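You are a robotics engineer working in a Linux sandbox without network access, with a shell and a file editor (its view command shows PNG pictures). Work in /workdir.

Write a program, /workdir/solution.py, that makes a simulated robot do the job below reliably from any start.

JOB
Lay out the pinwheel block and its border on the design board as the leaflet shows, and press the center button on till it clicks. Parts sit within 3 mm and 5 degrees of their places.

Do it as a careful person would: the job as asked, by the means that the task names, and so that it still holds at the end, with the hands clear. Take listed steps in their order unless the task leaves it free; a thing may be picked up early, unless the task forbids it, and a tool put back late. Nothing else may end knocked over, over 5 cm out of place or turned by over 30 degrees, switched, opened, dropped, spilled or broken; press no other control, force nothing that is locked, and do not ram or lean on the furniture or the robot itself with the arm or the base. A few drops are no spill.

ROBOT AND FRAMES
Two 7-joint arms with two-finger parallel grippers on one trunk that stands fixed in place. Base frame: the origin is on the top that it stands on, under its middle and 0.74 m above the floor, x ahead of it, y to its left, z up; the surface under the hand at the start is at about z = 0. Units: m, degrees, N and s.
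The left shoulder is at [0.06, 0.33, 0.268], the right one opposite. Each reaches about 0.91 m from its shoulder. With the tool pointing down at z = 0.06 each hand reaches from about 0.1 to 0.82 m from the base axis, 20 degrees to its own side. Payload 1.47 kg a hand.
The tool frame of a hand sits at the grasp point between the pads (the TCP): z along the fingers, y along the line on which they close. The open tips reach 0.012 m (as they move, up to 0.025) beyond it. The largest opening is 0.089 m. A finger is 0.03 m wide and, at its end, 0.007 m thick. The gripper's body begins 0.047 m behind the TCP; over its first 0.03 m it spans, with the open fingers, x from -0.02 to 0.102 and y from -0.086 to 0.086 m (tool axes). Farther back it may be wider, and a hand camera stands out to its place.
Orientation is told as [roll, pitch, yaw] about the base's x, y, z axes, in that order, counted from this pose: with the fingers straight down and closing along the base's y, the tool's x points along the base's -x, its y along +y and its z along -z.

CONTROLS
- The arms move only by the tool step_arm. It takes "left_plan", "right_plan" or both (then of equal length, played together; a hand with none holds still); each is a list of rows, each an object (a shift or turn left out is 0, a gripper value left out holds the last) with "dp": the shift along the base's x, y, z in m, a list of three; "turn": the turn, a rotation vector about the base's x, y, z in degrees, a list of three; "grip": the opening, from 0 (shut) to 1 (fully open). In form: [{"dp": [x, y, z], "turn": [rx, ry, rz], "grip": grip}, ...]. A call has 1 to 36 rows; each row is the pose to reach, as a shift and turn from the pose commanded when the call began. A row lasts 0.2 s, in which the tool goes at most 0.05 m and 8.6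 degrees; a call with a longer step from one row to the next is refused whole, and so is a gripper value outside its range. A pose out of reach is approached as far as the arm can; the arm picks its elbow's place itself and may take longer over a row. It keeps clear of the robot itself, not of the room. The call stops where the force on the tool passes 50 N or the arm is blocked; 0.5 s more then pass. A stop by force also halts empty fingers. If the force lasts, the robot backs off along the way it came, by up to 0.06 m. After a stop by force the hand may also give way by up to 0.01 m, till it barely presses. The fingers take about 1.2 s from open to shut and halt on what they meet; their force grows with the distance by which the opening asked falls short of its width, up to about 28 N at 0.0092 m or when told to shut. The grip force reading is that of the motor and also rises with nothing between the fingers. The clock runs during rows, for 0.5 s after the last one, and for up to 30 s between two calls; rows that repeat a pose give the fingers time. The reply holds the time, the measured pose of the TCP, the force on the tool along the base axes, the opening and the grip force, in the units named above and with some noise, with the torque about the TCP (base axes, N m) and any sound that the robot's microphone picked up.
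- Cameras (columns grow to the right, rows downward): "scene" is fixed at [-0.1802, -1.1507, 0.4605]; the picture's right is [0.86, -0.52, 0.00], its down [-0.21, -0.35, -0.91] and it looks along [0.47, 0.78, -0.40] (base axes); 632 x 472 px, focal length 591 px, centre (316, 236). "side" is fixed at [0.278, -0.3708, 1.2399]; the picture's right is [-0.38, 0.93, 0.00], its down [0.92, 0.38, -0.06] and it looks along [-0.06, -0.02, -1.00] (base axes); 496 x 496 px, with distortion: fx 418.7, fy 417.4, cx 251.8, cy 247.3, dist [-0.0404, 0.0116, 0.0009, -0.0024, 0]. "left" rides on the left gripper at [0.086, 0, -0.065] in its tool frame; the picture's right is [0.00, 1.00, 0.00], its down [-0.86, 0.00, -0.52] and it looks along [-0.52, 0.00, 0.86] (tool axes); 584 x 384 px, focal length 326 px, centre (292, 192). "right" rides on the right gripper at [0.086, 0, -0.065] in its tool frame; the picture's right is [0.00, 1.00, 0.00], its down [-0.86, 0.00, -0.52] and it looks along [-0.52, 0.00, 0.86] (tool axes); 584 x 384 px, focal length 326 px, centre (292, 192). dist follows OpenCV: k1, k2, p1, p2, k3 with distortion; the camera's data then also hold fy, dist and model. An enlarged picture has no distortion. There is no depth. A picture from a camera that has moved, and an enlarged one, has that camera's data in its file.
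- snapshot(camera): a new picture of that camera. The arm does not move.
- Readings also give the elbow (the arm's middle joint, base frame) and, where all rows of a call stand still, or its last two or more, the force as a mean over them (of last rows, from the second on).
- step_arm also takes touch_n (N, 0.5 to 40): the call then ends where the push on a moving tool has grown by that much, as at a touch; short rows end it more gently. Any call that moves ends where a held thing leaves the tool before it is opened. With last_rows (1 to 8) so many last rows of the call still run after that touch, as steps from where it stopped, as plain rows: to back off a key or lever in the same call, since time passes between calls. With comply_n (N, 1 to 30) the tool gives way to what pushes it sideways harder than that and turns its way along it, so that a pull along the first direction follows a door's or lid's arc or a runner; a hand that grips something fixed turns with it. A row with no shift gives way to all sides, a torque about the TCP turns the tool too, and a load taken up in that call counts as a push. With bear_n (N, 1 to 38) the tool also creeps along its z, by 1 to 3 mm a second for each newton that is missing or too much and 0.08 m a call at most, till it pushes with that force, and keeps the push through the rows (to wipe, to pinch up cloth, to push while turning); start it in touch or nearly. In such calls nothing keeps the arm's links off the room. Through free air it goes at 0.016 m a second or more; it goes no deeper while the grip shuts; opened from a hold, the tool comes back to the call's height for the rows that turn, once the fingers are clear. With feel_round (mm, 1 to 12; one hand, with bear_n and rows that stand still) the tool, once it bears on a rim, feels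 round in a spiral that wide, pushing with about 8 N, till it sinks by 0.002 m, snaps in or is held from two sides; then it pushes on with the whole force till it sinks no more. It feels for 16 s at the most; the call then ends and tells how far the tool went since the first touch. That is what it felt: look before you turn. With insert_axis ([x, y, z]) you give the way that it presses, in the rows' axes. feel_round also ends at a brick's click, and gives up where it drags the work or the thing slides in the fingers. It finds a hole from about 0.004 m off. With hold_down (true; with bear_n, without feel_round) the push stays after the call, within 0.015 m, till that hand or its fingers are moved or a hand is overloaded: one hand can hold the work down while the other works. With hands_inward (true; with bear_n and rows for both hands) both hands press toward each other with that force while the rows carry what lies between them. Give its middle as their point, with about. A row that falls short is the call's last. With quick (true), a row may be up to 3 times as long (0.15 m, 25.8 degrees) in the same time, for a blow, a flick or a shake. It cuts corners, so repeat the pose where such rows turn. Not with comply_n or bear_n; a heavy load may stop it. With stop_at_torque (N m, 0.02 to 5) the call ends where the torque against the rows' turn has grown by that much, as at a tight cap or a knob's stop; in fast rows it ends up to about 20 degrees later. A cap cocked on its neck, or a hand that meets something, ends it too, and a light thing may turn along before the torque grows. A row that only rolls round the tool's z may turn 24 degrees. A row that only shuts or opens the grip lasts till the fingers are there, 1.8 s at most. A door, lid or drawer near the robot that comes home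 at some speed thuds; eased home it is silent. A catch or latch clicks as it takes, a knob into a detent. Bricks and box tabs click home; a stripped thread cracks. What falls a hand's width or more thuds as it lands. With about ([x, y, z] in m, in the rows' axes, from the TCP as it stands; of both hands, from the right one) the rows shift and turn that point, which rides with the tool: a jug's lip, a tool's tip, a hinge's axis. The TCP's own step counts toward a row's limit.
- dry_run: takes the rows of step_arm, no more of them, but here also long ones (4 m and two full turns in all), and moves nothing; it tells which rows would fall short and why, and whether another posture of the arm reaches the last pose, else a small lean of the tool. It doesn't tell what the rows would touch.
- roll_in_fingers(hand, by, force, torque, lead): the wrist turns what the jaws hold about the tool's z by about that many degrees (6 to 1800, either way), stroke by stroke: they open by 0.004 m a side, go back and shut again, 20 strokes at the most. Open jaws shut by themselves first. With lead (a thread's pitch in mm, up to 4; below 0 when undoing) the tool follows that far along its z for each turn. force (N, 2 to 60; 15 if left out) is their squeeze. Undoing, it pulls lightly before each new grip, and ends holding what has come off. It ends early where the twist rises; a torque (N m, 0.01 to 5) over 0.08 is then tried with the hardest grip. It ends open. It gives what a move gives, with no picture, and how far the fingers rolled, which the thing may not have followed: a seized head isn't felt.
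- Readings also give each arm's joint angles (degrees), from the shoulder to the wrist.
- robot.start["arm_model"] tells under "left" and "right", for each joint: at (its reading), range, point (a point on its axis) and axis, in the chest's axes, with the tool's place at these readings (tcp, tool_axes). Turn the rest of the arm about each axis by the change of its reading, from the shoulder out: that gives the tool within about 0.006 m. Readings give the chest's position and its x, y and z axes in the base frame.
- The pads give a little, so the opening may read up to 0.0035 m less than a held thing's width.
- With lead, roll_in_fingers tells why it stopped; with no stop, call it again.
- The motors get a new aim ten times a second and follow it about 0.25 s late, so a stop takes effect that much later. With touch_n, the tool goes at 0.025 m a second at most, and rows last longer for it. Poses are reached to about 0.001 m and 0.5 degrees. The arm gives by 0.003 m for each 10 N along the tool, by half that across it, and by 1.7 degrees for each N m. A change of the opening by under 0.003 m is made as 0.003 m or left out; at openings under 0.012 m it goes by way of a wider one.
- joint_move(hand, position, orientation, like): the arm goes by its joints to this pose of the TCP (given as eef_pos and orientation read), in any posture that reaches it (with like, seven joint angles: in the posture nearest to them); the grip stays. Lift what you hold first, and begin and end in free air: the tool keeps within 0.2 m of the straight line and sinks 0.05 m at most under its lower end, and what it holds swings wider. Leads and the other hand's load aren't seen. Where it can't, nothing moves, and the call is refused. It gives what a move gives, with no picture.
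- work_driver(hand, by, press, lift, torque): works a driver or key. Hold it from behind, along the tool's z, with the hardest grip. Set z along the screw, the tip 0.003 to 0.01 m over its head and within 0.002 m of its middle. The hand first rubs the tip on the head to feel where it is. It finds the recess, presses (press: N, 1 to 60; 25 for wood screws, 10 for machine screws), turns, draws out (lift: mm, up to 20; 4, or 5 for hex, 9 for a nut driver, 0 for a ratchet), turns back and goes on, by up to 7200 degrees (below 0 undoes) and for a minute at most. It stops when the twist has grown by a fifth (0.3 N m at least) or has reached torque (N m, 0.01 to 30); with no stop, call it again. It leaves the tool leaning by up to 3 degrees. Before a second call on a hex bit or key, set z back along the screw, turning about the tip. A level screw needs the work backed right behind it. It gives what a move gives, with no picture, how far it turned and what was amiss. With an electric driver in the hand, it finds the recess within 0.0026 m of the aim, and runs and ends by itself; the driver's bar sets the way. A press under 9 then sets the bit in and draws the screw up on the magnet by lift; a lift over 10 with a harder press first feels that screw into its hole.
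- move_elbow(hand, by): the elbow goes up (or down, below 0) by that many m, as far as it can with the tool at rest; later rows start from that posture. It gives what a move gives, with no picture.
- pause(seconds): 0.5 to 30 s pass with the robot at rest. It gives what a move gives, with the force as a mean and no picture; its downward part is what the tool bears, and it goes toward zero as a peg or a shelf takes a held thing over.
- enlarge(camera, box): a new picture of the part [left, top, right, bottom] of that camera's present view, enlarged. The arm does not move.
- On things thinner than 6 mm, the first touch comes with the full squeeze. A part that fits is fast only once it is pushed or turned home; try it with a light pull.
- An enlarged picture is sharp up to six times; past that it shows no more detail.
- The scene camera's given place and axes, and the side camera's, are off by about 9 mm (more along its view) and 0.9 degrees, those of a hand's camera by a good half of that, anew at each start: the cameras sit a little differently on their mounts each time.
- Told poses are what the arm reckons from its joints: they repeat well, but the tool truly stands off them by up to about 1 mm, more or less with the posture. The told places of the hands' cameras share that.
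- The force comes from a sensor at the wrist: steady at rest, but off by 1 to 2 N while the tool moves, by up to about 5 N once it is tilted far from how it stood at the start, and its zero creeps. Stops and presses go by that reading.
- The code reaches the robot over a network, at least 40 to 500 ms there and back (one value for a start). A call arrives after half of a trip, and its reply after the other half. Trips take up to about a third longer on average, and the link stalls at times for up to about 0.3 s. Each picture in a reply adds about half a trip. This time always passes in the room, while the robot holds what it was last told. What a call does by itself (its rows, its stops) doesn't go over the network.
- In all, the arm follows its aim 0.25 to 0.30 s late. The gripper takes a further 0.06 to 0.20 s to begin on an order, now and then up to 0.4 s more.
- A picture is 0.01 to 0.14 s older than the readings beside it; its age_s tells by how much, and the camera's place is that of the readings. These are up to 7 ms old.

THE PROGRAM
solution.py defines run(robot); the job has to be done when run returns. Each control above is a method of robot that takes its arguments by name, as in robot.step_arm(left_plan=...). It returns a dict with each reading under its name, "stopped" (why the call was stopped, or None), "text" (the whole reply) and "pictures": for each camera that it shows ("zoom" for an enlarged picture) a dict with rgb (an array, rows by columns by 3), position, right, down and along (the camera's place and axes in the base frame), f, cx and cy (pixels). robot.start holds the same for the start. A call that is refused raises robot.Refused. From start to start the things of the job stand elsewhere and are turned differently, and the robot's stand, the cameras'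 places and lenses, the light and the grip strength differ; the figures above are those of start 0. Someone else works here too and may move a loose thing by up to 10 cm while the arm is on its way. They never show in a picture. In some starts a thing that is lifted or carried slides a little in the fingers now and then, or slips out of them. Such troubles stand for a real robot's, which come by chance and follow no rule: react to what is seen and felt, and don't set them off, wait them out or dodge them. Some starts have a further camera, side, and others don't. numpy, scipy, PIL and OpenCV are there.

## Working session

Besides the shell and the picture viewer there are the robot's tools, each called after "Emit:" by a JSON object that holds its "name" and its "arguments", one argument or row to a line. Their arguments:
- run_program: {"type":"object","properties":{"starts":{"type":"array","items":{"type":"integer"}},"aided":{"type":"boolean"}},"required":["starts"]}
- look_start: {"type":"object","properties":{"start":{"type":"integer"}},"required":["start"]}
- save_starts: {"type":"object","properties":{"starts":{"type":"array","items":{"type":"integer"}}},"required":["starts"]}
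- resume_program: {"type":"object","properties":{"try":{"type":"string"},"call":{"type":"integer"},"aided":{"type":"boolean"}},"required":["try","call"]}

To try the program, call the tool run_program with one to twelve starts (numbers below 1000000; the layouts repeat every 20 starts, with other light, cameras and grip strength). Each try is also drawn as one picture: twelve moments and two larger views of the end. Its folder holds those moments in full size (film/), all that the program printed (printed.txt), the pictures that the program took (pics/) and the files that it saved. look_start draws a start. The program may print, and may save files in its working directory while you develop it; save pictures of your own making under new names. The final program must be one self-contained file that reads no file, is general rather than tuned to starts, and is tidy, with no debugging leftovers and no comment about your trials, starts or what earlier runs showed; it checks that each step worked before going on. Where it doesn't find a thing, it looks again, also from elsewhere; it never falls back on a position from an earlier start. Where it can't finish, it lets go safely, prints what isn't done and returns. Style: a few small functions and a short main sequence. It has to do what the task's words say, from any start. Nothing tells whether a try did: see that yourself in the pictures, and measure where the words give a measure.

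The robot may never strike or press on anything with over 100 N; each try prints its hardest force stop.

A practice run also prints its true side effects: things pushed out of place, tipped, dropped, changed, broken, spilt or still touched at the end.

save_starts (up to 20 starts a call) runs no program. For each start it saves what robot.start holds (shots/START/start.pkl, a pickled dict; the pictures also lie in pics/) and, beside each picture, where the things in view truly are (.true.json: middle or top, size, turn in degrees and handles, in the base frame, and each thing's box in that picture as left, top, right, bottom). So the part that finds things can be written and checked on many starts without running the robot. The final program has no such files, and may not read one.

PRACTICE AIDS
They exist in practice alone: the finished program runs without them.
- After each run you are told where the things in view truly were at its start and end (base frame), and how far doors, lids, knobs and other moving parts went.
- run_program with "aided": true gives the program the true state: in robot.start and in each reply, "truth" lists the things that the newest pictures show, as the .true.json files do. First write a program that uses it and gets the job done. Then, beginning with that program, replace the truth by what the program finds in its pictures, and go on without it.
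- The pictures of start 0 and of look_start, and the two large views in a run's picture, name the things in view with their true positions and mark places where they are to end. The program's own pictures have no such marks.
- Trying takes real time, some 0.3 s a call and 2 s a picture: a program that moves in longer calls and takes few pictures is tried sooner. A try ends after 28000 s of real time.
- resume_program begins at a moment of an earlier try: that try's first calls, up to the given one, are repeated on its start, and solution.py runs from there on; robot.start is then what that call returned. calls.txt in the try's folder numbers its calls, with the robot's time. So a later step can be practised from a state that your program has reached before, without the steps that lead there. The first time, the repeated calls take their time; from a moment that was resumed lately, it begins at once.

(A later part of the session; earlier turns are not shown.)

```bash
cd /workdir && cat src/e_work.py && cat dev/t_final.py && sed -n 1,80p dev/lib.py
```

```text
# ---------------------------------------------------------------- choosing what to do

Plan = namedtuple("Plan", "cost part hand grip number goal")        # no goal: by way of the table
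DETOUR = 8
TRIES = np.vstack([np.zeros((2, 2)), circle(0.0009, 4), circle(0.0018, 6)])
PATIENCE = 30               # steps that may pass without a further part being laid


def grips(kind):
    """The hand's poses, in the part's frame, that hold it by its knob, or the button by its rim."""
    yaw, lean = grid(np.arange(0, 360, 15) * DEG, np.array([0, 8, -8, 15, -15, 21, -21, -26]) * DEG)
    lowest = 0.004 if kind == "button" else PART_TOP + 0.003
    return frame(0, 0, lowest + 0.011 * abs(np.sin(lean)), yaw, lean) @ frame(z=FINGER_TIP)


def grip_width(kind):
    return 2 * (BUTTON_RADIUS if kind == "button" else KNOB_RADIUS)


def work_strain(room, hand, poses):
    """The strain of coming down to these poses of the hand."""
    return np.maximum(room.strain(hand, poses), room.strain(hand, raised(poses, LOOK_HEIGHT)))


def crowding(table, part, poses):
    """How far other things stand in the way of the open fingers in these poses, on the scale of strain."""
    x, y, z = np.moveaxis(carry(inv(poses), table.ridges(part)), -1, 0)
    up = z + FINGER_TIP
    depth = np.min([0.016 - abs(x), grip_width(part.kind) / 2 + 0.017 + up / 2 - abs(y), up + 0.001], axis=0)
    return depth.max(-1).clip(0) / 0.0003


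def best_plan(table, part, number, place):
    """The easiest way to bring the part to that place: at once, or with a new grip on the way."""
    arms, held, goals = table.arms, grips(part.kind), twins(SHAPES[part.kind], place)
    take, put = part.pose @ held, goals[:, None] @ held
    crowded = crowding(table, part, take)
    putting = {hand: work_strain(arms.room, hand, put) for hand in SHOULDERS}
    onward = DETOUR + min(strain.min() for strain in putting.values())
    plans = []
    for hand in SHOULDERS:
        taking = crowded + work_strain(arms.room, hand, take) + effort(hand, arms.measured(hand), take)
        taking += 0.5 * (hand != arms.hand)
        plans.append(Plan(taking.min() + onward, part, hand, held[taking.argmin()], number, None))
        if lies_flat(part):
            cost = taking + putting[hand] + effort(hand, take, put)
            twin, grip = np.unravel_index(cost.argmin(), cost.shape)
            plans.append(Plan(cost.min(), part, hand, held[grip], number, goals[twin]))
    return min(plans, key=lambda plan: plan.cost)


def choose(table, kind):
    """The plan for the next part of that kind, such that the rest stay easy to lay too."""
    plans = [[best_plan(table, part, *place) for place in table.places(kind).items()]
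             for part in table.loose if part.kind == kind]
    pairs = zip(*linear_sum_assignment([[plan.cost for plan in row] for row in plans]))
    return min((plans[row][column] for row, column in pairs), key=lambda plan: (lies_flat(plan.part), plan.cost))


def resting_pose(table, kind, held):
    """A bare place on the table for the held part, from which it is easy to take it on to the board."""
    arms, options, (right, left) = table.arms, grips(kind), table.room.sides
    x, y = np.arange(0.15, 0.6, 0.02), np.arange(right + 0.11, left - 0.11, 0.02)
    poses = frame(*grid(x, y, 0, np.arange(0, 360, 15) * DEG))
    cost = work_strain(arms.room, arms.hand, poses @ inv(held))
    reachable = cost <= max(cost.min(), TOO_HARD / 2)
    poses, cost = poses[reachable], cost[reachable]
    gaps = table.clearance(kind, poses)
    cost += ((0.035 - gaps).clip(0) / 0.005) ** 2 + 2 * effort(arms.hand, arms.pose, poses @ inv(held))
    clear = gaps >= min(gaps.max(), 0.015)
    poses, cost = poses[clear], cost[clear]
    onward = []
    for hand in SHOULDERS:
        for place in table.places(kind).values():
            strain = work_strain(arms.room, hand, place @ options)
            onward.append(strain.min() + work_strain(arms.room, hand, poses @ options[strain.argmin()]))
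    return poses[(cost + np.min(onward, axis=0)).argmin()]


# ---------------------------------------------------------------- the job

class Job:
    """The steps that lay the parts; after any trouble the next step takes up from how things are."""

    def __init__(self, robot):
        self.arms = Arms(robot, Room())
        self.table = Table(self.arms)
        self.held = None            # the part in the fingers, in the hand's frame
        self.shown = None           # its pose in the camera's frame
        self.doubt = None           # a part that may not be where it is thought to be
        self.checked = False        # whether the whole board was gone over since the last part was laid

    def take(self, plan):
        """Grips and lifts the part."""
        arms, part, kind = self.arms, plan.part, plan.part.kind
        arms.use(plan.hand, part.pose @ plan.grip)
        arms.travel(raised(level(part.pose) @ plan.grip, LOOK_HEIGHT), grip_width(kind) + 0.016)
        self.doubt = part
        if lies_flat(part):
            part = self.find_again(part)
        target = part.pose @ plan.grip
        arms.shift(part.pose @ frame(z=0.018) @ plan.grip)
        if arms.feel(target) and arms.pose[2, 3] > target[2, 3] + (0.003 if lies_flat(part) else 0.007):
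            raise arms.trouble("the fingers met something over the " + kind, target)
        dev_miss(self, part, target)  #DEV
        arms.grip(0)
        if not self.holds(kind):
            raise arms.trouble("the fingers missed the " + kind, target)
        pose = part.pose
        if lies_flat(part):
            view = arms.look()
            pose, fit = refine([view], SHAPES[kind], pose, 0.004, covers=neighbours(part, self.table.loose))
            self.shown = inv(view.pose) @ pose
            log(' held', step_between(part.pose, pose)[:2] * 1e3, step_between(part.pose, pose)[5] / DEG, fit, (inv(arms.pose) @ pose)[:3, 3] * 1e3, arms.opening * 1e3, true_in_hand(arms, kind))  #DEV
            if fit < 0.5:
                raise arms.trouble("the " + kind + " is not in the fingers as meant", target)
        self.table.loose = [other for other in self.table.loose if other is not part]
        self.held, self.doubt = Part(kind, inv(arms.pose) @ pose, 1), None
        self.lift()

    def find_again(self, part):
        """The part as a look from just above shows it."""
        self.table.note_loose([self.arms.look()])
        for seen in self.table.loose:
            if seen.kind == part.kind and within(SHAPES[part.kind], seen.pose, part.pose, 0.012, 12 * DEG):
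                self.table.loose = [other for other in self.table.loose if other is not seen]
                self.table.loose.append(seen._replace(pose=nearest_twin(SHAPES[part.kind], seen.pose, part.pose)))
                log(' look', step_between(part.pose, seen.pose)[:2] * 1e3, seen.fit)  #DEV
                return self.table.loose[-1]
        raise Trouble("the " + part.kind + " is no longer where it was")

    def holds(self, kind):
        squeeze = self.arms.reply[self.arms.hand + "_grasp_force"]
        return abs(self.arms.opening - grip_width(kind)) < 0.004 and squeeze > 5

    def carrying(self, pose):
        """The hand's pose that holds the part level at carrying height over that pose."""
        return frame(*pose[:2, 3], CARRY_HEIGHT, yaw_of(pose)) @ inv(self.held.pose)

    def lift(self):
        pose = self.arms.pose @ self.held.pose
        if pose[2, 2] < np.cos(3 * DEG):
            self.arms.shift(raised(self.arms.pose, 0.025))
        self.arms.shift(self.carrying(pose))

    def carry_to(self, pose):
        outline = carry(self.held.pose, at_height(SHAPES[self.held.kind].corners, 0))
        self.arms.travel(self.carrying(pose), load=outline)

    def sight(self, place):
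        """Measures the held part and the board in one picture; returns the hand's pose that seats it."""
        view, kind = self.arms.look(), self.held.kind
        gripped = view.pose @ self.shown
        pose, fit = refine([view], SHAPES[kind], gripped, 0.003)
        free, free_fit = refine([view], SHAPES[kind], gripped, 0.005, height=0.005)
        sunk = free[2, 3] < pose[2, 3] - 0.002 and free_fit > fit + 0.2
        log(' sight', (inv(view.hand) @ (pose - gripped))[:2, 3] * 1e3, step_between(gripped, pose)[5] / DEG, fit, (free - pose)[2, 3] * 1e3, free_fit, true_in_hand(self.arms, kind))  #DEV
        if fit < 0.5 or sunk or apart(pose, gripped) > 0.001 or not self.holds(kind):
            raise self.arms.trouble("the " + kind + " slid in the fingers", view.hand)
        self.held = Part(kind, inv(view.hand) @ pose, fit)
        self.table.note_board([view], [Part(kind, pose, fit)])
        return self.table.board @ place @ inv(self.held.pose)

    def sink(self, target):
        """Feels down toward the target for as long as the part gives way; returns the height left."""
        arms, left = self.arms, 0.012
        while left > 0.001:
            arms.feel(raised(target, -0.003))
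            arms.settle()
            before, left = left, arms.pose[2, 3] - target[2, 3]
            log(' sink', step_between(target, arms.pose)[:3] * 1e3, arms.reply[arms.hand + '_force'][2])  #DEV
            if before - left < 0.0005:
                break
        return left

    def seat(self, place):
        """Sets the held part into its place, given in the board's frame, trying round about if it catches."""
        arms, kind = self.arms, self.held.kind
        for offset in TRIES:
            target = frame(*offset) @ self.sight(place)
            arms.shift(raised(target, 0.011))
            if self.sink(target) < (0.0035 if kind == "button" else 0.0015) or arms.clicked:
                return
            self.lift()
        self.table.stale = True
        raise arms.trouble("the " + kind + " does not go into its place", target)

    def press(self):
        """Pushes the button home with the tips of the shut fingers."""
        arms = self.arms
        poses = self.table.board @ frame(z=HUB_TOP + BUTTON_TOP + FINGER_TIP, yaw=np.arange(0, 360, 15) * DEG)
        top = poses[(work_strain(arms.room, arms.hand, poses) + effort(arms.hand, arms.pose, poses)).argmin()]
        arms.travel(raised(top, 0.04), 0)
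        for force in (15, 28, 40):
            if not arms.clicked:
                arms.feel(raised(top, -0.016), force, stride=0.002)
                arms.settle()
                log(' press', force, step_between(top, arms.pose)[:3] * 1e3, arms.reply[arms.hand + '_force'], arms.clicked)  #DEV
                arms.shift(raised(top, 0.01))
        if not arms.clicked:
            self.checked = False
            raise Trouble("the button did not click")

    def let_go(self):
        """Opens the fingers a little and rises clear of the parts."""
        arms = self.arms
        if self.held:
            self.held, self.doubt = None, Part(self.held.kind, arms.pose @ self.held.pose, 0)
        if arms.pose[2, 3] < 0.1:
            arms.grip(min(arms.opening + 0.009, 0.05))
            arms.rise(0.12)

    def put_aside(self):
        """Lays the held part on the table, to be gripped anew."""
        arms, (kind, held, _) = self.arms, self.held
        arms.grip(0)
        if not self.holds(kind):
            return self.let_go()
        self.lift()
        goal = resting_pose(self.table, kind, held)
        self.carry_to(goal)
        arms.feel(raised(goal @ inv(held), -0.004))
        log(' aside', goal[:2, 3], (arms.pose @ held)[2, 3] * 1e3)  #DEV
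        if (arms.pose @ held)[2, 3] > 0.016:
            raise arms.trouble("something is in the way on the table", arms.pose)
        self.let_go()
        self.table.loose.append(Part(kind, goal, 1))
        self.doubt = None

    def lay(self, kind):
        """Takes one part of that kind to its place and checks that it sits there."""
        table, plan = self.table, choose(self.table, kind)
        log(kind, plan.number, plan.hand, plan.cost, plan.part.pose[:3, 3], *[polar(plan.hand, p @ plan.grip)[[0, 1, 3, 4]] / (1, DEG, DEG, DEG) for p in (plan.part.pose, plan.goal) if p is not None], self.arms.reply['time_s'])  #DEV
        self.take(plan)
        if plan.goal is None:
            return self.put_aside()
        self.carry_to(plan.goal)
        dev_drop(self, plan.goal)  #DEV
        self.seat(inv(table.board) @ plan.goal)
        self.let_go()
        self.checked, view = False, self.arms.look()
        table.note_board([view], [self.doubt])
        if not table.sits([view], kind, plan.number):
            raise Trouble("the " + kind + " does not sit in its place")
        table.laid.add((kind, plan.number))
        self.doubt = None

    def look_for(self, part):
        self.let_go()
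        self.doubt = None
        self.table.search(part.kind, part.pose[:2, 3])

    def go_over(self):
        """Makes sure that all that was laid sits in its place."""
        amiss = self.table.amiss()
        self.checked = amiss is None
        if amiss:
            self.table.laid.remove(amiss)
            self.doubt = Part(amiss[0], self.table.places(amiss[0])[amiss[1]], 0)

    def step(self):
        """Does what is needed next."""
        table, kind = self.table, self.table.due()
        if self.held:
            self.put_aside()
        elif table.stale:
            self.let_go()
            table.survey()
        elif self.doubt:
            self.look_for(self.doubt)
        elif kind in ("button", None) and not self.checked:
            self.go_over()
        elif kind is None:
            self.press()
        elif table.unseen(kind) == table.missing(kind):
            table.survey()
        else:
            self.lay(kind)

    def set_down(self):
        """Lowers what is still held till it touches, and lets go."""
        if self.held:
            self.arms.feel(raised(self.arms.pose, -CARRY_HEIGHT))
        self.let_go()

    def attempt(self, action):
        """Carries out the action; whatever goes wrong in it is told, and left to the next step."""
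        try:
            action()
        except Exception as trouble:
            print(type(trouble).__name__ + ":", trouble)
            log('TROUBLE', trouble, '' if isinstance(trouble, Trouble) else __import__('traceback').format_exc())  #DEV

    def report(self):
        table = self.table
        left = [f"{table.missing(kind)} x {kind} not laid" for kind in SHAPES if table.missing(kind)]
        left += [] if self.arms.clicked else ["the button has not clicked"]
        return "Not done: " + ", ".join(left) if left else "Done: all parts sit in their places and the button clicked."


def run(robot):
    job, most, idle = Job(robot), 0, 0
    job.attempt(job.arms.get_ready)
    while not job.arms.clicked and idle < PATIENCE:
        job.attempt(job.step)
        most, idle = (most + 1, 0) if len(job.table.laid) > most else (most, idle + 1)
    job.attempt(job.set_down)
    if job.arms.clicked:
        job.table.laid.add(("button", 0))
        job.attempt(job.go_over)
    job.attempt(job.arms.park)
    log('END', job.report(), job.arms.reply['time_s'])  #DEV
    print(job.report())
exec(open('/workdir/dev/lib.py').read())
import os,re
def allviews(d,idx,cams):
    F=sorted((f for f in glob.glob(d+'/pics/*.png') if not f.split('/')[-1].startswith('000')),key=lambda f:int(f.split('/')[-1].split('_')[0])); V=[]
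    for i in idx:
        f=F[i]; p=json.load(open(f[:-3]+'json')); p['rgb']=cv2.imread(f)[...,::-1].copy(); h='left' if 'left' in f else 'right'
        T=frame(*p['position']); T[:3,:3]=Rotation.from_matrix(np.array([p['right'],p['down'],p['along']]).T).as_matrix()
        V.append(View(p,cams[h],T@inv(NOM),0))
    return V
if __name__=='__main__':
  ims=[]
  for d in sys.argv[1:]:
    cams,V=views(d,upto=16); b=calibrate(V[:10],find_board(V[:10]),1); b=calibrate(V[:16],b,1)
    V=allviews(d,range(-5,0),cams); arms=type('A',(),{})(); arms.room=Room(); arms.room.leaflet=frame(2,0); t=Table(arms); t.board=b
    t.laid={(k,n) for k in SHAPES for n in range(len(SHAPES[k].places))}
    t.note_board(V); b=t.board
    N=440; y,x=np.meshgrid(np.linspace(.15,-.15,N),np.linspace(.15,-.15,N))
    P=carry(b,np.c_[x.ravel(),y.ravel(),np.full(N*N,0.018)]).reshape(N,N,3)
    S=np.array([v.sample(v.rgb,P) for v in V]); W=np.array([v.sample(v.free(),P)*(1e-3+((v.pose[2,3]-.018)/norm(P-v.pose[:3,3],axis=-1))**12) for v in V])
    im=np.clip((np.take_along_axis(S,W.argmax(0)[None,...,None],0)[0]).clip(0)**0.7*190,0,255).astype(np.uint8).copy()
    for p in t.laid_parts():
        c=carry(inv(b)@p.pose,at_height(SHAPES[p.kind].corners,0)); q=np.c_[(.15-c[:,1]),(.15-c[:,0])]/.3*(N-1)
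        for a in q[::1 if len(q)<5 else 4]: cv2.circle(im,(int(round(a[0])),int(round(a[1]))),2,(0,255,255),-1)
    cv2.putText(im,d.split('start')[-1],(5,16),0,0.6,(0,0,255),2); ims.append(im)
    off={}
    for k,n in t.laid:
        place=b@SHAPES[k].places[n]; kn=[solids(p.kind,p.pose)[-1] for p in t.laid_parts() if apart(p.pose,place)>0.01]
        off[k,n]=max((offset_from(v,k,place,kn) for v in V),key=lambda s:s[1])[0]*1e3
    print(d,'squares',[round(off['black square',n],1) for n in range(4)],'button',round(off['button',0],1),'max',round(max(off.values()),1),'snap' in open(d+'/calls.txt').read())
  sheet(ims,4,'/tmp/a.png',1)
import sys,time,pickle,glob,json; sys.path.insert(0,'/workdir/dev')
exec(''.join(open(f).read() for f in sorted(glob.glob('/workdir/src/[a-e]_*.py'))))
def log(*a): pass
from sheet import sheet
np.set_printoptions(suppress=True,precision=2,linewidth=180)
NOM=frame(-0.086,0,0.065); _a=np.radians(31.1); NOM[:3,:3]=np.array([[0,1,0],[np.cos(_a),0,np.sin(_a)],[np.sin(_a),0,-np.cos(_a)]]).T
def views(d,openings=None,ngrey=10,upto=140):
    cams={'left':Camera(),'right':Camera()}; V=[]
    F=sorted((f for f in glob.glob(d+'/pics/*.png') if not f.split('/')[-1].startswith('000')),key=lambda f:int(f.split('/')[-1].split('_')[0]))
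    try: openings=[float(l) for l in open(d+'/open.txt')]
    except: openings=[0]*14+[0.02]*200
    for i,f in enumerate(F[:upto]):
        p=json.load(open(f[:-3]+'json')); p['rgb']=cv2.imread(f)[...,::-1].copy(); h='left' if 'left' in f else 'right'
        if i<ngrey: cams[h].note_grey(p['rgb'])
        T=frame(*p['position']); T[:3,:3]=Rotation.from_matrix(np.array([p['right'],p['down'],p['along']]).T).as_matrix()
        V.append(View(p,cams[h],T@inv(NOM),openings[min(i,len(openings)-1)])); V[-1].name=h
    return cams,V
def draw(v,things,gain=1.2,sc=1):
    im=cv2.resize(np.clip(v.picture['rgb']*gain,0,255).astype(np.uint8),None,fx=sc,fy=sc,interpolation=cv2.INTER_CUBIC)
    for shape,pose,cov in things:
        r=edge_gaps(v,shape,pose,0.001,cov)
        for q,row in zip((v.pixels(r[:,:3])+.5)*sc-.5,r):
            cv2.circle(im,(int(q[0]*16),int(q[1]*16)),16,(0,255,255) if row[7]>0.5 and abs(row[6])<0.0003+0.5*row[8] else (255,0,255),-1,cv2.LINE_AA,4)
    return im
def mounts(cams): return [step_between(np.eye(4),c.mount)*1e3 for c in cams.values()]
def setup(d):
    cams,V=views(d); b=calibrate(V[:10],find_board(V[:10]),1); b=calibrate(V[:16],b,2); return cams,V,b
def inhand(v,kind,z=-0.0357):
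    sh=SHAPES[kind]; ins,out=(beside_edges(sh.edges,d,0.007) for d in (-0.003,0.003)); near=np.arange(-0.009,0.0091,0.0015)
    lean=-np.arcsin(v.hand[2,0]); tip=v.hand@frame(z=-FINGER_TIP); c=frame(*tip[:2,3],tip[2,3]-0.011-0.011*abs(np.sin(lean)),yaw_of(v.hand))
    T=c@frame(*grid(near,near,0,np.arange(0,360/sh.symmetry,4)*DEG)); return T[match([v],sh.colour,T,ins,out).argmax()]
```

```bash
cd /workdir && cat src/c_motion.py && sed -n 1,213p src/a_geometry.py
```

```text
# ---------------------------------------------------------------- room for the arms

SHOULDERS = {"left": np.array([0.06, 0.33]), "right": np.array([0.06, -0.33])}
SHOULDER_HEIGHT, FINGER_TIP, WRIST, WRIST_OFFSET, FULL_OPENING = 0.268, 0.0245, 0.247, 0.076, 0.089
POSTS = [(0.06, 0.33, 0.058), (0.06, -0.33, 0.058), (-0.03, 0.0, 0.065)]       # arm bases and mast
HAND_BALLS = np.array([(0, 0, -0.005, 0.025), (0, 0.043, 0.05, 0.025), (0, -0.043, 0.05, 0.025),
                       (0, 0.022, 0.105, 0.035), (0, -0.022, 0.105, 0.035), (0.028, 0, 0.105, 0.03),
                       (-0.09, 0, 0.08, 0.03), (0, 0, 0.17, 0.045), (0, 0, 0.24, 0.05)])
HIGH, TOO_HARD = 0.39, 30


def polar(hand, pose):
    """Radius and bearing from the shoulder, height, twist of the wrist and lean of a hand's pose."""
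    x, y = np.moveaxis(pose[..., :2, 3] - SHOULDERS[hand], -1, 0)
    bearing = np.arctan2(y, x)
    twist = (yaw_of(pose) - bearing) % (2 * np.pi)
    return np.stack([np.hypot(x, y), bearing, pose[..., 2, 3], twist, -np.arcsin(pose[..., 2, 0])], -1)


def from_polar(hand, state):
    radius, bearing, z, twist, lean = np.moveaxis(state, -1, 0)
    x, y = SHOULDERS[hand]
    return frame(x + radius * np.cos(bearing), y + radius * np.sin(bearing), z, bearing + twist, lean)


def through(states, count):
    """States along straight legs between the given ones (the last axis but one), count a leg."""
    legs = np.linspace(states[..., :-1, :], states[..., 1:, :], count, axis=-2)
    return legs.reshape(states.shape[:-2] + (-1, 5))


def some_ways(a, b):
    """Many ways between two states: the straight one, bent ones, and some by the open ground ahead."""
    chance, ends = np.random.default_rng(0), np.array([a, b])
    bent = a + (b - a) * np.sort(chance.uniform(-0.2, 1.2, (400, 2, 5)).clip(0, 1), axis=1)
    bent[..., :2] += chance.normal(0, (0.09, 0.2), (400, 2, 2))
    wide = np.tile(ends, (200, 1, 1))
    wide[..., :3] += ((0.36, 0, 0.25) - ends[:, :3]) * chance.uniform(-0.4, 1, (200, 2, 3)).clip(0)
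    vias = np.concatenate([np.linspace(a, b, 4)[None, 1:3], bent, wide])
    return through(np.insert(vias, [0, 2], ends, axis=1), 20)


def rows_needed(states):
    """How many rows each step between neighbouring states takes."""
    radius, bearing, z, twist, lean = np.moveaxis(np.diff(states, axis=-2), -1, 0)
    shift = norm([radius, bearing * states[..., 1:, 0], z], axis=0)
    return np.maximum(shift / 0.04, np.hypot(bearing + twist, lean) / (7.5 * DEG))


def effort(hand, start, end):
    """The length of a move, on the scale of Room.strain."""
    return 0.025 * rows_needed(np.stack(np.broadcast_arrays(polar(hand, start), polar(hand, end)), -2))[..., 0]


class Room:
    """Where the hands may go: clear of the leaflet and the robot, and low only over the job's things."""

    def __init__(self):
        self.leaflet, self.sides, self.depth = None, (-1.0, 1.0), 1.0
        self.spots = np.zeros((0, 2))       # where things of the job have been seen
        self.failures = {hand: [] for hand in SHOULDERS}

    def card(self):
        corners = on_card([0, CARD_WIDTH, CARD_WIDTH, 0], [0, 0, CARD_LENGTH, CARD_LENGTH])
        return carry(self.leaflet, corners)

    def take_in(self, spots):
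        """Makes the low ground reach a little beyond these x, y too."""
        self.spots = np.vstack([self.spots, *spots])
        x, y = self.spots.T
        self.sides = (y.min() - 0.11, y.max() + 0.11)
        self.depth = max(self.leaflet[0, 3] + 0.19, x.max() + 0.06)

    def distance(self, points):
        x, y, z = np.moveaxis(points, -1, 0)
        gaps = [np.maximum(np.hypot(x - px, y - py) - radius, z - 0.3) for px, py, radius in POSTS]
        gaps += [self.depth - x, np.maximum(np.minimum(y - self.sides[0], self.sides[1] - y), z - 0.31)]
        if self.leaflet is not None:
            x, y, z = np.moveaxis((points - self.leaflet[:3, 3]) @ self.leaflet[:3, :3], -1, 0)
            face = np.maximum(z * np.cos(CARD_SLOPE) - x * np.sin(CARD_SLOPE), z - CARD_LENGTH * np.sin(CARD_SLOPE))
            side = abs(y) - CARD_WIDTH / 2
            gaps.append(np.where(np.minimum(face, side) > 0, np.hypot(face, side), np.maximum(face, side)))
        return np.min(gaps, axis=0)

    def strain(self, hand, poses, load=()):
        """How awkward these poses are for the arm: 0 if easy, over TOO_HARD if not to be tried."""
        balls = np.vstack([HAND_BALLS] + [(*corner, -0.01) for corner in load])
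        centres = carry(poses, balls[:, :3])
        wrist = poses[..., :3, 3] + WRIST * poses[..., :3, 2] - (*SHOULDERS[hand], SHOULDER_HEIGHT)
        radius = norm(wrist[..., :2], axis=-1)
        joint = poses[..., :3, 3] + WRIST * poses[..., :3, 2] - WRIST_OFFSET * wrist * (1, 1, 0) / radius[..., None]
        gap = np.minimum((self.distance(centres) - balls[:, 3]).min(-1), self.distance(joint) - 0.06)
        folded = np.hypot(radius - WRIST_OFFSET, wrist[..., 2])
        twist, lean = np.moveaxis(polar(hand, poses)[..., 3:], -1, 0)
        other = norm(poses[..., :2, 3] - SHOULDERS[hand] * (1, -1), axis=-1)
        excess = [(0.03 - gap) / 0.005, (0.27 - other) / 0.02,
                  (radius - 0.45) / 0.2, (0.16 - folded) / 0.006, (folded - 0.6) / 0.007,
                  (abs(twist - np.pi) - 140 * DEG) / (4 * DEG), lean / (12 * DEG), -lean / (9 * DEG)]
        again = sum(alike(poses, pose) for pose in self.failures[hand])
        return (np.clip(excess, 0, None) ** 2).sum(0) + 12 * again

    def route(self, hand, start, end, load=()):
        """Poses, one a row, along the easiest of many ways between two poses; None if none is clear."""
        ways = some_ways(polar(hand, start), polar(hand, end))
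        strain = self.strain(hand, from_polar(hand, ways), load)
        rows = rows_needed(ways)
        clear = strain.max(1) < max(TOO_HARD, *strain[0, [0, -1]]) + 5
        if not clear.any():
            return None
        best = np.where(clear, (rows * (1 + strain[:, 1:])).sum(1) + strain.max(1), np.inf).argmin()
        done = np.r_[0, rows[best].cumsum()]
        marks = np.linspace(0, done[-1], int(done[-1]) + 2)[1:]
        return from_polar(hand, np.stack([np.interp(marks, done, values) for values in ways[best].T], -1))


# ---------------------------------------------------------------- moving and looking

class Arms:
    """The robot's controls in terms of poses; one hand works while the other is parked."""

    def __init__(self, robot, room):
        self.robot, self.room, self.reply, self.hand = robot, room, robot.start, "left"
        self.robot = Spy(robot)  #DEV
        self.aims = {hand: self.measured(hand) for hand in SHOULDERS}
        self.cameras = {hand: Camera() for hand in SHOULDERS}
        self.clicked = False        # whether the button has been heard to snap on

    def measured(self, hand):
        pose = frame(*self.reply[hand + "_eef_pos"])
        pose[:3, :3] = Rotation.from_euler("xyz", self.reply[hand + "_orientation"], degrees=True).as_matrix()
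        return pose

    @property
    def pose(self):
        return self.measured(self.hand)

    @property
    def opening(self):
        return self.reply[self.hand + "_gripper_width"]

    def call(self, control, **arguments):
        """Works one of the robot's controls and keeps its readings."""
        self.reply = getattr(self.robot, control)(**arguments)
        self.clicked |= "snap" in str(self.reply.get("heard"))

    def rows(self, poses, **extra):
        """Rows to these poses from the present aim, their turns counted on past half a turn."""
        rows, last = [], np.zeros(3)
        for pose in poses:
            shift, turn = np.split(step_between(self.aims[self.hand], pose), 2)
            if norm(turn - last) > np.pi:
                turn -= 2 * np.pi * turn / norm(turn)
            last = turn
            rows.append({"dp": shift.tolist(), "turn": (turn / DEG).tolist(), **extra})
        return {self.hand + "_plan": rows}

    def follow(self, poses, opening=None, stride=0.045, **options):
        """Goes through the poses; returns why the arm stopped early, or None."""
        extra = {} if opening is None else {"grip": opening / FULL_OPENING}
        way = [self.aims[self.hand]]
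        for pose in poses:
            way += line(way[-1], pose, stride)
        for chunk in np.array_split(np.array(way[1:] + way[-1:]), len(way) // 22 + 1):
            self.call("step_arm", **self.rows(chunk, **extra), **options)
            miss = step_between(chunk[-1], self.pose)
            if self.reply["stopped"]:
                self.aims[self.hand] = self.pose
                if "left the tool" in self.reply["stopped"]:
                    raise Trouble("the part slipped out of the fingers")
                return self.reply["stopped"]
            self.aims[self.hand] = nudged(chunk[-1], 0.25 * miss) if norm(miss[:3]) < 0.002 else chunk[-1]
        return None

    def trouble(self, what, *poses):
        """The trouble to raise when poses did not work; later plans keep away from them."""
        self.room.failures[self.hand] += poses
        self.aims[self.hand] = self.pose
        return Trouble(what)

    def go(self, poses, opening=None):
        """Goes through the poses in free air and makes sure that the hand got there."""
        stopped = self.follow(poses, opening)
        miss = step_between(poses[-1], self.pose)
        if stopped or norm(miss[:3]) > 0.006 or norm(miss[3:]) > 4 * DEG:
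            log('  short', miss * 1e3, self.reply['text'][-200:], {k: v for k, v in self.reply.items() if ' hand' in k})  #DEV
            raise self.trouble(stopped or "the arm fell short of its aim", poses[-1])

    def shift(self, end, opening=None):
        self.go([end], opening)

    def can_reach(self, end):
        return self.room.route(self.hand, self.aims[self.hand], end) is not None

    def travel(self, end, opening=None, load=()):
        way = self.room.route(self.hand, self.aims[self.hand], end, load)
        if way is None:
            raise self.trouble("there is no clear way for the arm", self.pose, end)
        self.go([*way[:-1], end], opening)
        log('  J', self.hand, polar(self.hand, self.pose) / (1, DEG, 1, DEG, DEG), [int(j) for j in self.reply[self.hand + '_joint angles']], self.reply[self.hand + '_elbow'])  #DEV

    def feel(self, end, force=3, stride=0.004):
        """Goes slowly toward the pose; True if the hand touched something on the way."""
        return bool(self.follow([end], stride=stride, touch_n=force))

    def grip(self, opening):
        """Opens or shuts the fingers; if they are stopped, they finish a little higher up."""
        self.call("step_arm", **{self.hand + "_plan": [{"grip": opening / FULL_OPENING}]})
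        if self.reply["stopped"]:
            self.aims[self.hand] = self.pose
            self.follow([raised(self.pose, 0.001)] * 5, opening)

    def rise(self, height):
        if self.pose[2, 3] < height - 0.005:
            self.shift(raised(self.aims[self.hand], height - self.pose[2, 3]))

    def swing(self, bearing, twist):
        """Rises and swings round to that bearing by the joints, which sets the elbow upright."""
        radius, start, z, start_twist, _ = polar(self.hand, self.pose)
        if z < HIGH - 0.03:
            self.travel(from_polar(self.hand, np.array([np.clip(radius, 0.32, 0.45), start, HIGH, start_twist, 0])))
        twist = np.clip(twist, 40 * DEG, 320 * DEG)
        end = from_polar(self.hand, np.array([0.37, bearing, HIGH, twist, 0]))
        side = -np.sign(SHOULDERS[self.hand][1])
        like = [side * bearing / DEG, -19, 0, 108, 0, 91, side * (180 - twist / DEG)]
        try:
            self.call("joint_move", hand=self.hand, position=end[:3, 3].tolist(),
                      orientation=[0, 0, yaw_of(end) / DEG], like=like)
            self.aims[self.hand] = self.pose
            log('  swing', self.hand, self.reply['stopped'], step_between(end, self.pose) * 1e3, [int(j) for j in self.reply[self.hand + '_joint angles']], self.reply['time_s'])  #DEV
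        except self.robot.Refused:
            log('  swing refused')  #DEV
            self.travel(end)

    def park(self):
        self.swing(np.sign(SHOULDERS[self.hand][1]) * 80 * DEG, polar(self.hand, self.pose)[3])

    def get_ready(self):
        """Raises both hands and parks the left one."""
        for self.hand in ("right", "left"):
            self.rise(HIGH)
        self.park()
        self.hand = "right"

    def hands(self):
        """Both hands, the working one first."""
        return sorted(SHOULDERS, key=lambda hand: hand != self.hand)

    def use(self, hand, pose, afresh=False):
        """Makes this hand the working one, with its arm in a good posture to go to the pose."""
        if hand != self.hand:
            self.park()
            self.hand, afresh = hand, True
        _, bearing, _, twist, _ = polar(hand, pose)
        if afresh or abs(self.reply[hand + "_joint angles"][2]) > 70:
            self.swing(np.clip(bearing, -55 * DEG, 55 * DEG), twist)

    def reach_for(self, spot):
        """Changes to the other hand if that x, y is far from the working one."""
        self.use(min(self.hands(), key=lambda hand: max(norm(spot - SHOULDERS[hand]), 0.6)), frame(*spot, yaw=np.pi))

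    def settle(self):
        self.call("pause", seconds=0.5)

    def look(self):
        self.settle()
        picture = self.robot.snapshot(camera=self.hand)["pictures"][self.hand]
        note_picture(self)  #DEV
        return View(picture, self.cameras[self.hand], self.pose, self.opening)
"""Lays out the pinwheel block and its border on the design board and presses the button on.

Lengths are in metres, angles in radians and poses are 4 x 4 matrices in the base frame.
A hand's frame has its origin at the TCP, z up the fingers and the camera on its -x side.
"""
from collections import namedtuple

import cv2
import numpy as np
from numpy.linalg import inv, norm
from scipy.ndimage import gaussian_filter1d
from scipy.optimize import least_squares, linear_sum_assignment
from scipy.spatial import KDTree
from scipy.spatial.transform import Rotation

DEG = np.pi / 180


class Trouble(Exception):
    """A step did not go as it should."""


# ---------------------------------------------------------------- poses

def frame(x=0.0, y=0.0, z=0.0, yaw=0.0, lean=0.0):
    """The pose at x, y, z, turned by yaw and then pitched by lean; takes arrays too."""
    x, y, z, yaw, lean = np.broadcast_arrays(x, y, z, yaw, lean)
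    c, s, cl, sl, o = np.cos(yaw), np.sin(yaw), np.cos(lean), np.sin(lean), np.zeros(x.shape)
    cells = [c * cl, -s, c * sl, x, s * cl, c, s * sl, y, -sl, o, cl, z, o, o, o, o + 1]
    return np.stack(cells, -1).reshape(x.shape + (4, 4))


def grid(*axes):
    return [values.ravel() for values in np.meshgrid(*axes, indexing="ij")]


def carry(pose, points):
    """Points given in a pose's frame, in the base frame."""
    return points @ np.swapaxes(pose[..., :3, :3], -1, -2) + pose[..., None, :3, 3]


def nudged(pose, step):
    """The pose shifted by step[:3] and turned about its origin by the rotation vector step[3:]."""
    result = pose.copy()
    result[:3, 3] += step[:3]
    result[:3, :3] = Rotation.from_rotvec(step[3:]).as_matrix() @ pose[:3, :3]
    return result


def step_between(start, end):
    turn = Rotation.from_matrix(end[:3, :3] @ start[:3, :3].T).as_rotvec()
    return np.r_[end[:3, 3] - start[:3, 3], turn]


def line(start, end, stride):
    """Poses along the straight way to the end, at most a stride and 8 degrees apart."""
    step = step_between(start, end)
    count = int(max(norm(step[:3]) / stride, norm(step[3:]) / (8 * DEG))) + 1
    return [nudged(start, step * share) for share in np.arange(1, count + 1) / count]


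def raised(pose, height):
    return frame(z=height) @ pose


def apart(a, b):
    return norm(a[..., :2, 3] - b[..., :2, 3], axis=-1)


def alike(poses, pose):
    """From 0 to 1: how near these poses come to that one, whatever their height."""
    return np.exp(-(apart(poses, pose) / 0.04) ** 2 - 8 * (1 - poses[..., :3, 0] @ pose[:3, 0]))


def yaw_of(pose):
    return np.arctan2(-pose[..., 0, 1], pose[..., 1, 1])


def level(pose):
    return frame(*pose[:3, 3], yaw_of(pose))


def ramp(value, low, high):
    return np.clip((value - low) / (high - low), 0, 1)


# ---------------------------------------------------------------- the things of the job

INNER, OUTER, RIM = 0.0762, 0.127, 0.139         # the board's ribs and edge, from its centre
FLOOR, RIB_TOP, RIM_TOP, HUB_TOP = 0.009, 0.013, 0.015, 0.018
PART_TOP, KNOB_TOP, KNOB_RADIUS = 0.009, 0.0225, 0.007
BUTTON_TOP, BUTTON_RADIUS = 0.013, 0.014
CARD_WIDTH, CARD_LENGTH, CARD_SLOPE = 0.425, 0.305, 60 * DEG

# One of the four pockets of each kind, as the leaflet shows them from above.
CELLS = {"red triangle": [(0, 0), (INNER, 0), (INNER, INNER)],
         "black triangle": [(0, 0), (INNER, INNER), (0, INNER)],
         "orange strip": [(INNER, -INNER), (OUTER, -INNER), (OUTER, INNER), (INNER, INNER)],
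         "black square": [(INNER, INNER), (OUTER, INNER), (OUTER, OUTER), (INNER, OUTER)]}

# What sets a thing off from its surroundings: weights of red, green and blue, and the most that counts.
DARKER, REDDER, YELLOWER, BROWNER = (-1, 0, 0, 0), (1, -1.3, 0, 9), (0.2, 1, -1.4, 9), (1.5, -1.8, 0, 0.3)

Shape = namedtuple("Shape", "colour contrast corners edges top symmetry places")
Part = namedtuple("Part", "kind pose fit")


def edge_points(corners, inset, top, bottom, rounding):
    """Rows of x, y, outward normal, top, bottom and rounding along a polygon's sides."""
    rows = []
    for a, b in zip(corners, np.roll(corners, -1, 0)):
        length = norm(b - a)
        count, ends = max(1, int(length / 0.004)), min(0.12, 0.009 / length)
        normal = np.array([b[1] - a[1], a[0] - b[0]]) / length
        for share in ends + (1 - 2 * ends) * (np.arange(count) + 0.5) / count:
            rows.append([*(a + share * (b - a) - inset * normal), *normal, top, bottom, rounding])
    return np.array(rows)


def circle(radius, count):
    angles = (np.arange(count) + 0.5) * 2 * np.pi / count
    return radius * np.c_[np.cos(angles), np.sin(angles)]


def at_height(points, z):
    return np.c_[points, np.full(len(points), z)]


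def patch_shape(kind, symmetry):
    """A patch with its knob at the origin, and its places in the board's frame."""
    colour, cell = kind.split()[0], np.array(CELLS[kind])
    corners = cell - cell.mean(0)
    places = frame(yaw=np.arange(4) * 90 * DEG) @ frame(*cell.mean(0), FLOOR)
    edges = edge_points(corners, 0.0006, PART_TOP, 0.0045, 0.001)
    return Shape(colour, DARKER if colour == "black" else REDDER, corners, edges, PART_TOP, symmetry, places)


def board_shape():
    corners = circle(RIM * 2 ** 0.5, 4)
    edges = [edge_points(corners, 0, RIM_TOP, 0, 0.0005)]
    for turn in frame(yaw=np.arange(4) * 90 * DEG):
        for cell in CELLS.values():
            pocket = np.array(cell[::-1]) @ turn[:2, :2].T
            edges.append(edge_points(pocket, -0.0015, RIB_TOP, FLOOR, 0.0003))
    return Shape("any", BROWNER, corners, np.vstack(edges), RIM_TOP, 4, None)


def laid_shape(laid):
    """The edges of the red and orange parts among those laid, which are given in the board's frame."""
    outlines = [carry(part.pose, at_height(SHAPES[part.kind].corners, 0))[:, :2] for part in laid]
    edges = np.vstack([np.zeros((0, 7))] + [edge_points(outline, 0.0006, HUB_TOP, RIB_TOP, 0.001) for part, outline
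                                            in zip(laid, outlines) if SHAPES[part.kind].contrast == REDDER])
    for edge in edges:
        beyond = edge[:2] + 0.003 * edge[2:4]
        if abs(beyond).max() > OUTER or any(cv2.pointPolygonTest(np.float32(o), beyond, False) > 0 for o in outlines):
            edge[5] = HUB_TOP - 0.002
    return Shape("any", REDDER, None, edges, HUB_TOP, 1, None)


def button_shape():
    corners = circle(BUTTON_RADIUS, 32)
    edges = edge_points(corners, 0, BUTTON_TOP, 0, 0.002)
    return Shape("orange", YELLOWER, corners, edges, BUTTON_TOP, 24, frame(z=[HUB_TOP + 0.001]))


BOARD = board_shape()
SHAPES = {"red triangle": patch_shape("red triangle", 1),           # in the leaflet's order
          "black triangle": patch_shape("black triangle", 1),
          "orange strip": patch_shape("orange strip", 2),
          "black square": patch_shape("black square", 4),
          "button": button_shape()}


def twins(shape, pose):
    """The poses in which the shape looks the same."""
    return pose @ frame(yaw=np.linspace(0, 2 * np.pi, shape.symmetry, endpoint=False))


def nearest_twin(shape, pose, like):
    poses = twins(shape, pose)
    return poses[(poses[:, :3, 0] @ like[:3, 0]).argmax()]


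def within(shape, pose, place, distance, angle):
    """Whether the shape lies that near to the place."""
    miss = step_between(place, nearest_twin(shape, pose, place))
    return norm(miss[:3]) < distance and (norm(miss[3:5]) if shape.symmetry > 4 else norm(miss[3:])) < angle


def footprint(kind, pose):
    """Points round a part's foot."""
    shape = SHAPES[kind]
    return carry(pose, at_height(np.vstack([shape.corners, shape.edges[::2, :2]]), 0))


def solids(kind, pose):
    """The convex pieces of a part, each as its corner points."""
    shape = SHAPES[kind]
    prisms = [(shape.corners, 0, shape.top)]
    if kind != "button":
        prisms.append((circle(KNOB_RADIUS, 8), PART_TOP, KNOB_TOP))
    return [carry(pose, np.vstack([at_height(c, low), at_height(c, high)])) for c, low, high in prisms]


def on_card(across, up):
    """Points of the leaflet's face, in a frame at the middle of its foot."""
    across, up = np.broadcast_arrays(across, up)
    return np.c_[up * np.cos(CARD_SLOPE), across - CARD_WIDTH / 2, up * np.sin(CARD_SLOPE)]


def off_board(board, spots):
    """How far these x, y lie outside the board's edge."""
    return abs((spots - board[:2, 3]) @ board[:2, :2]).max(-1) - RIM
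```

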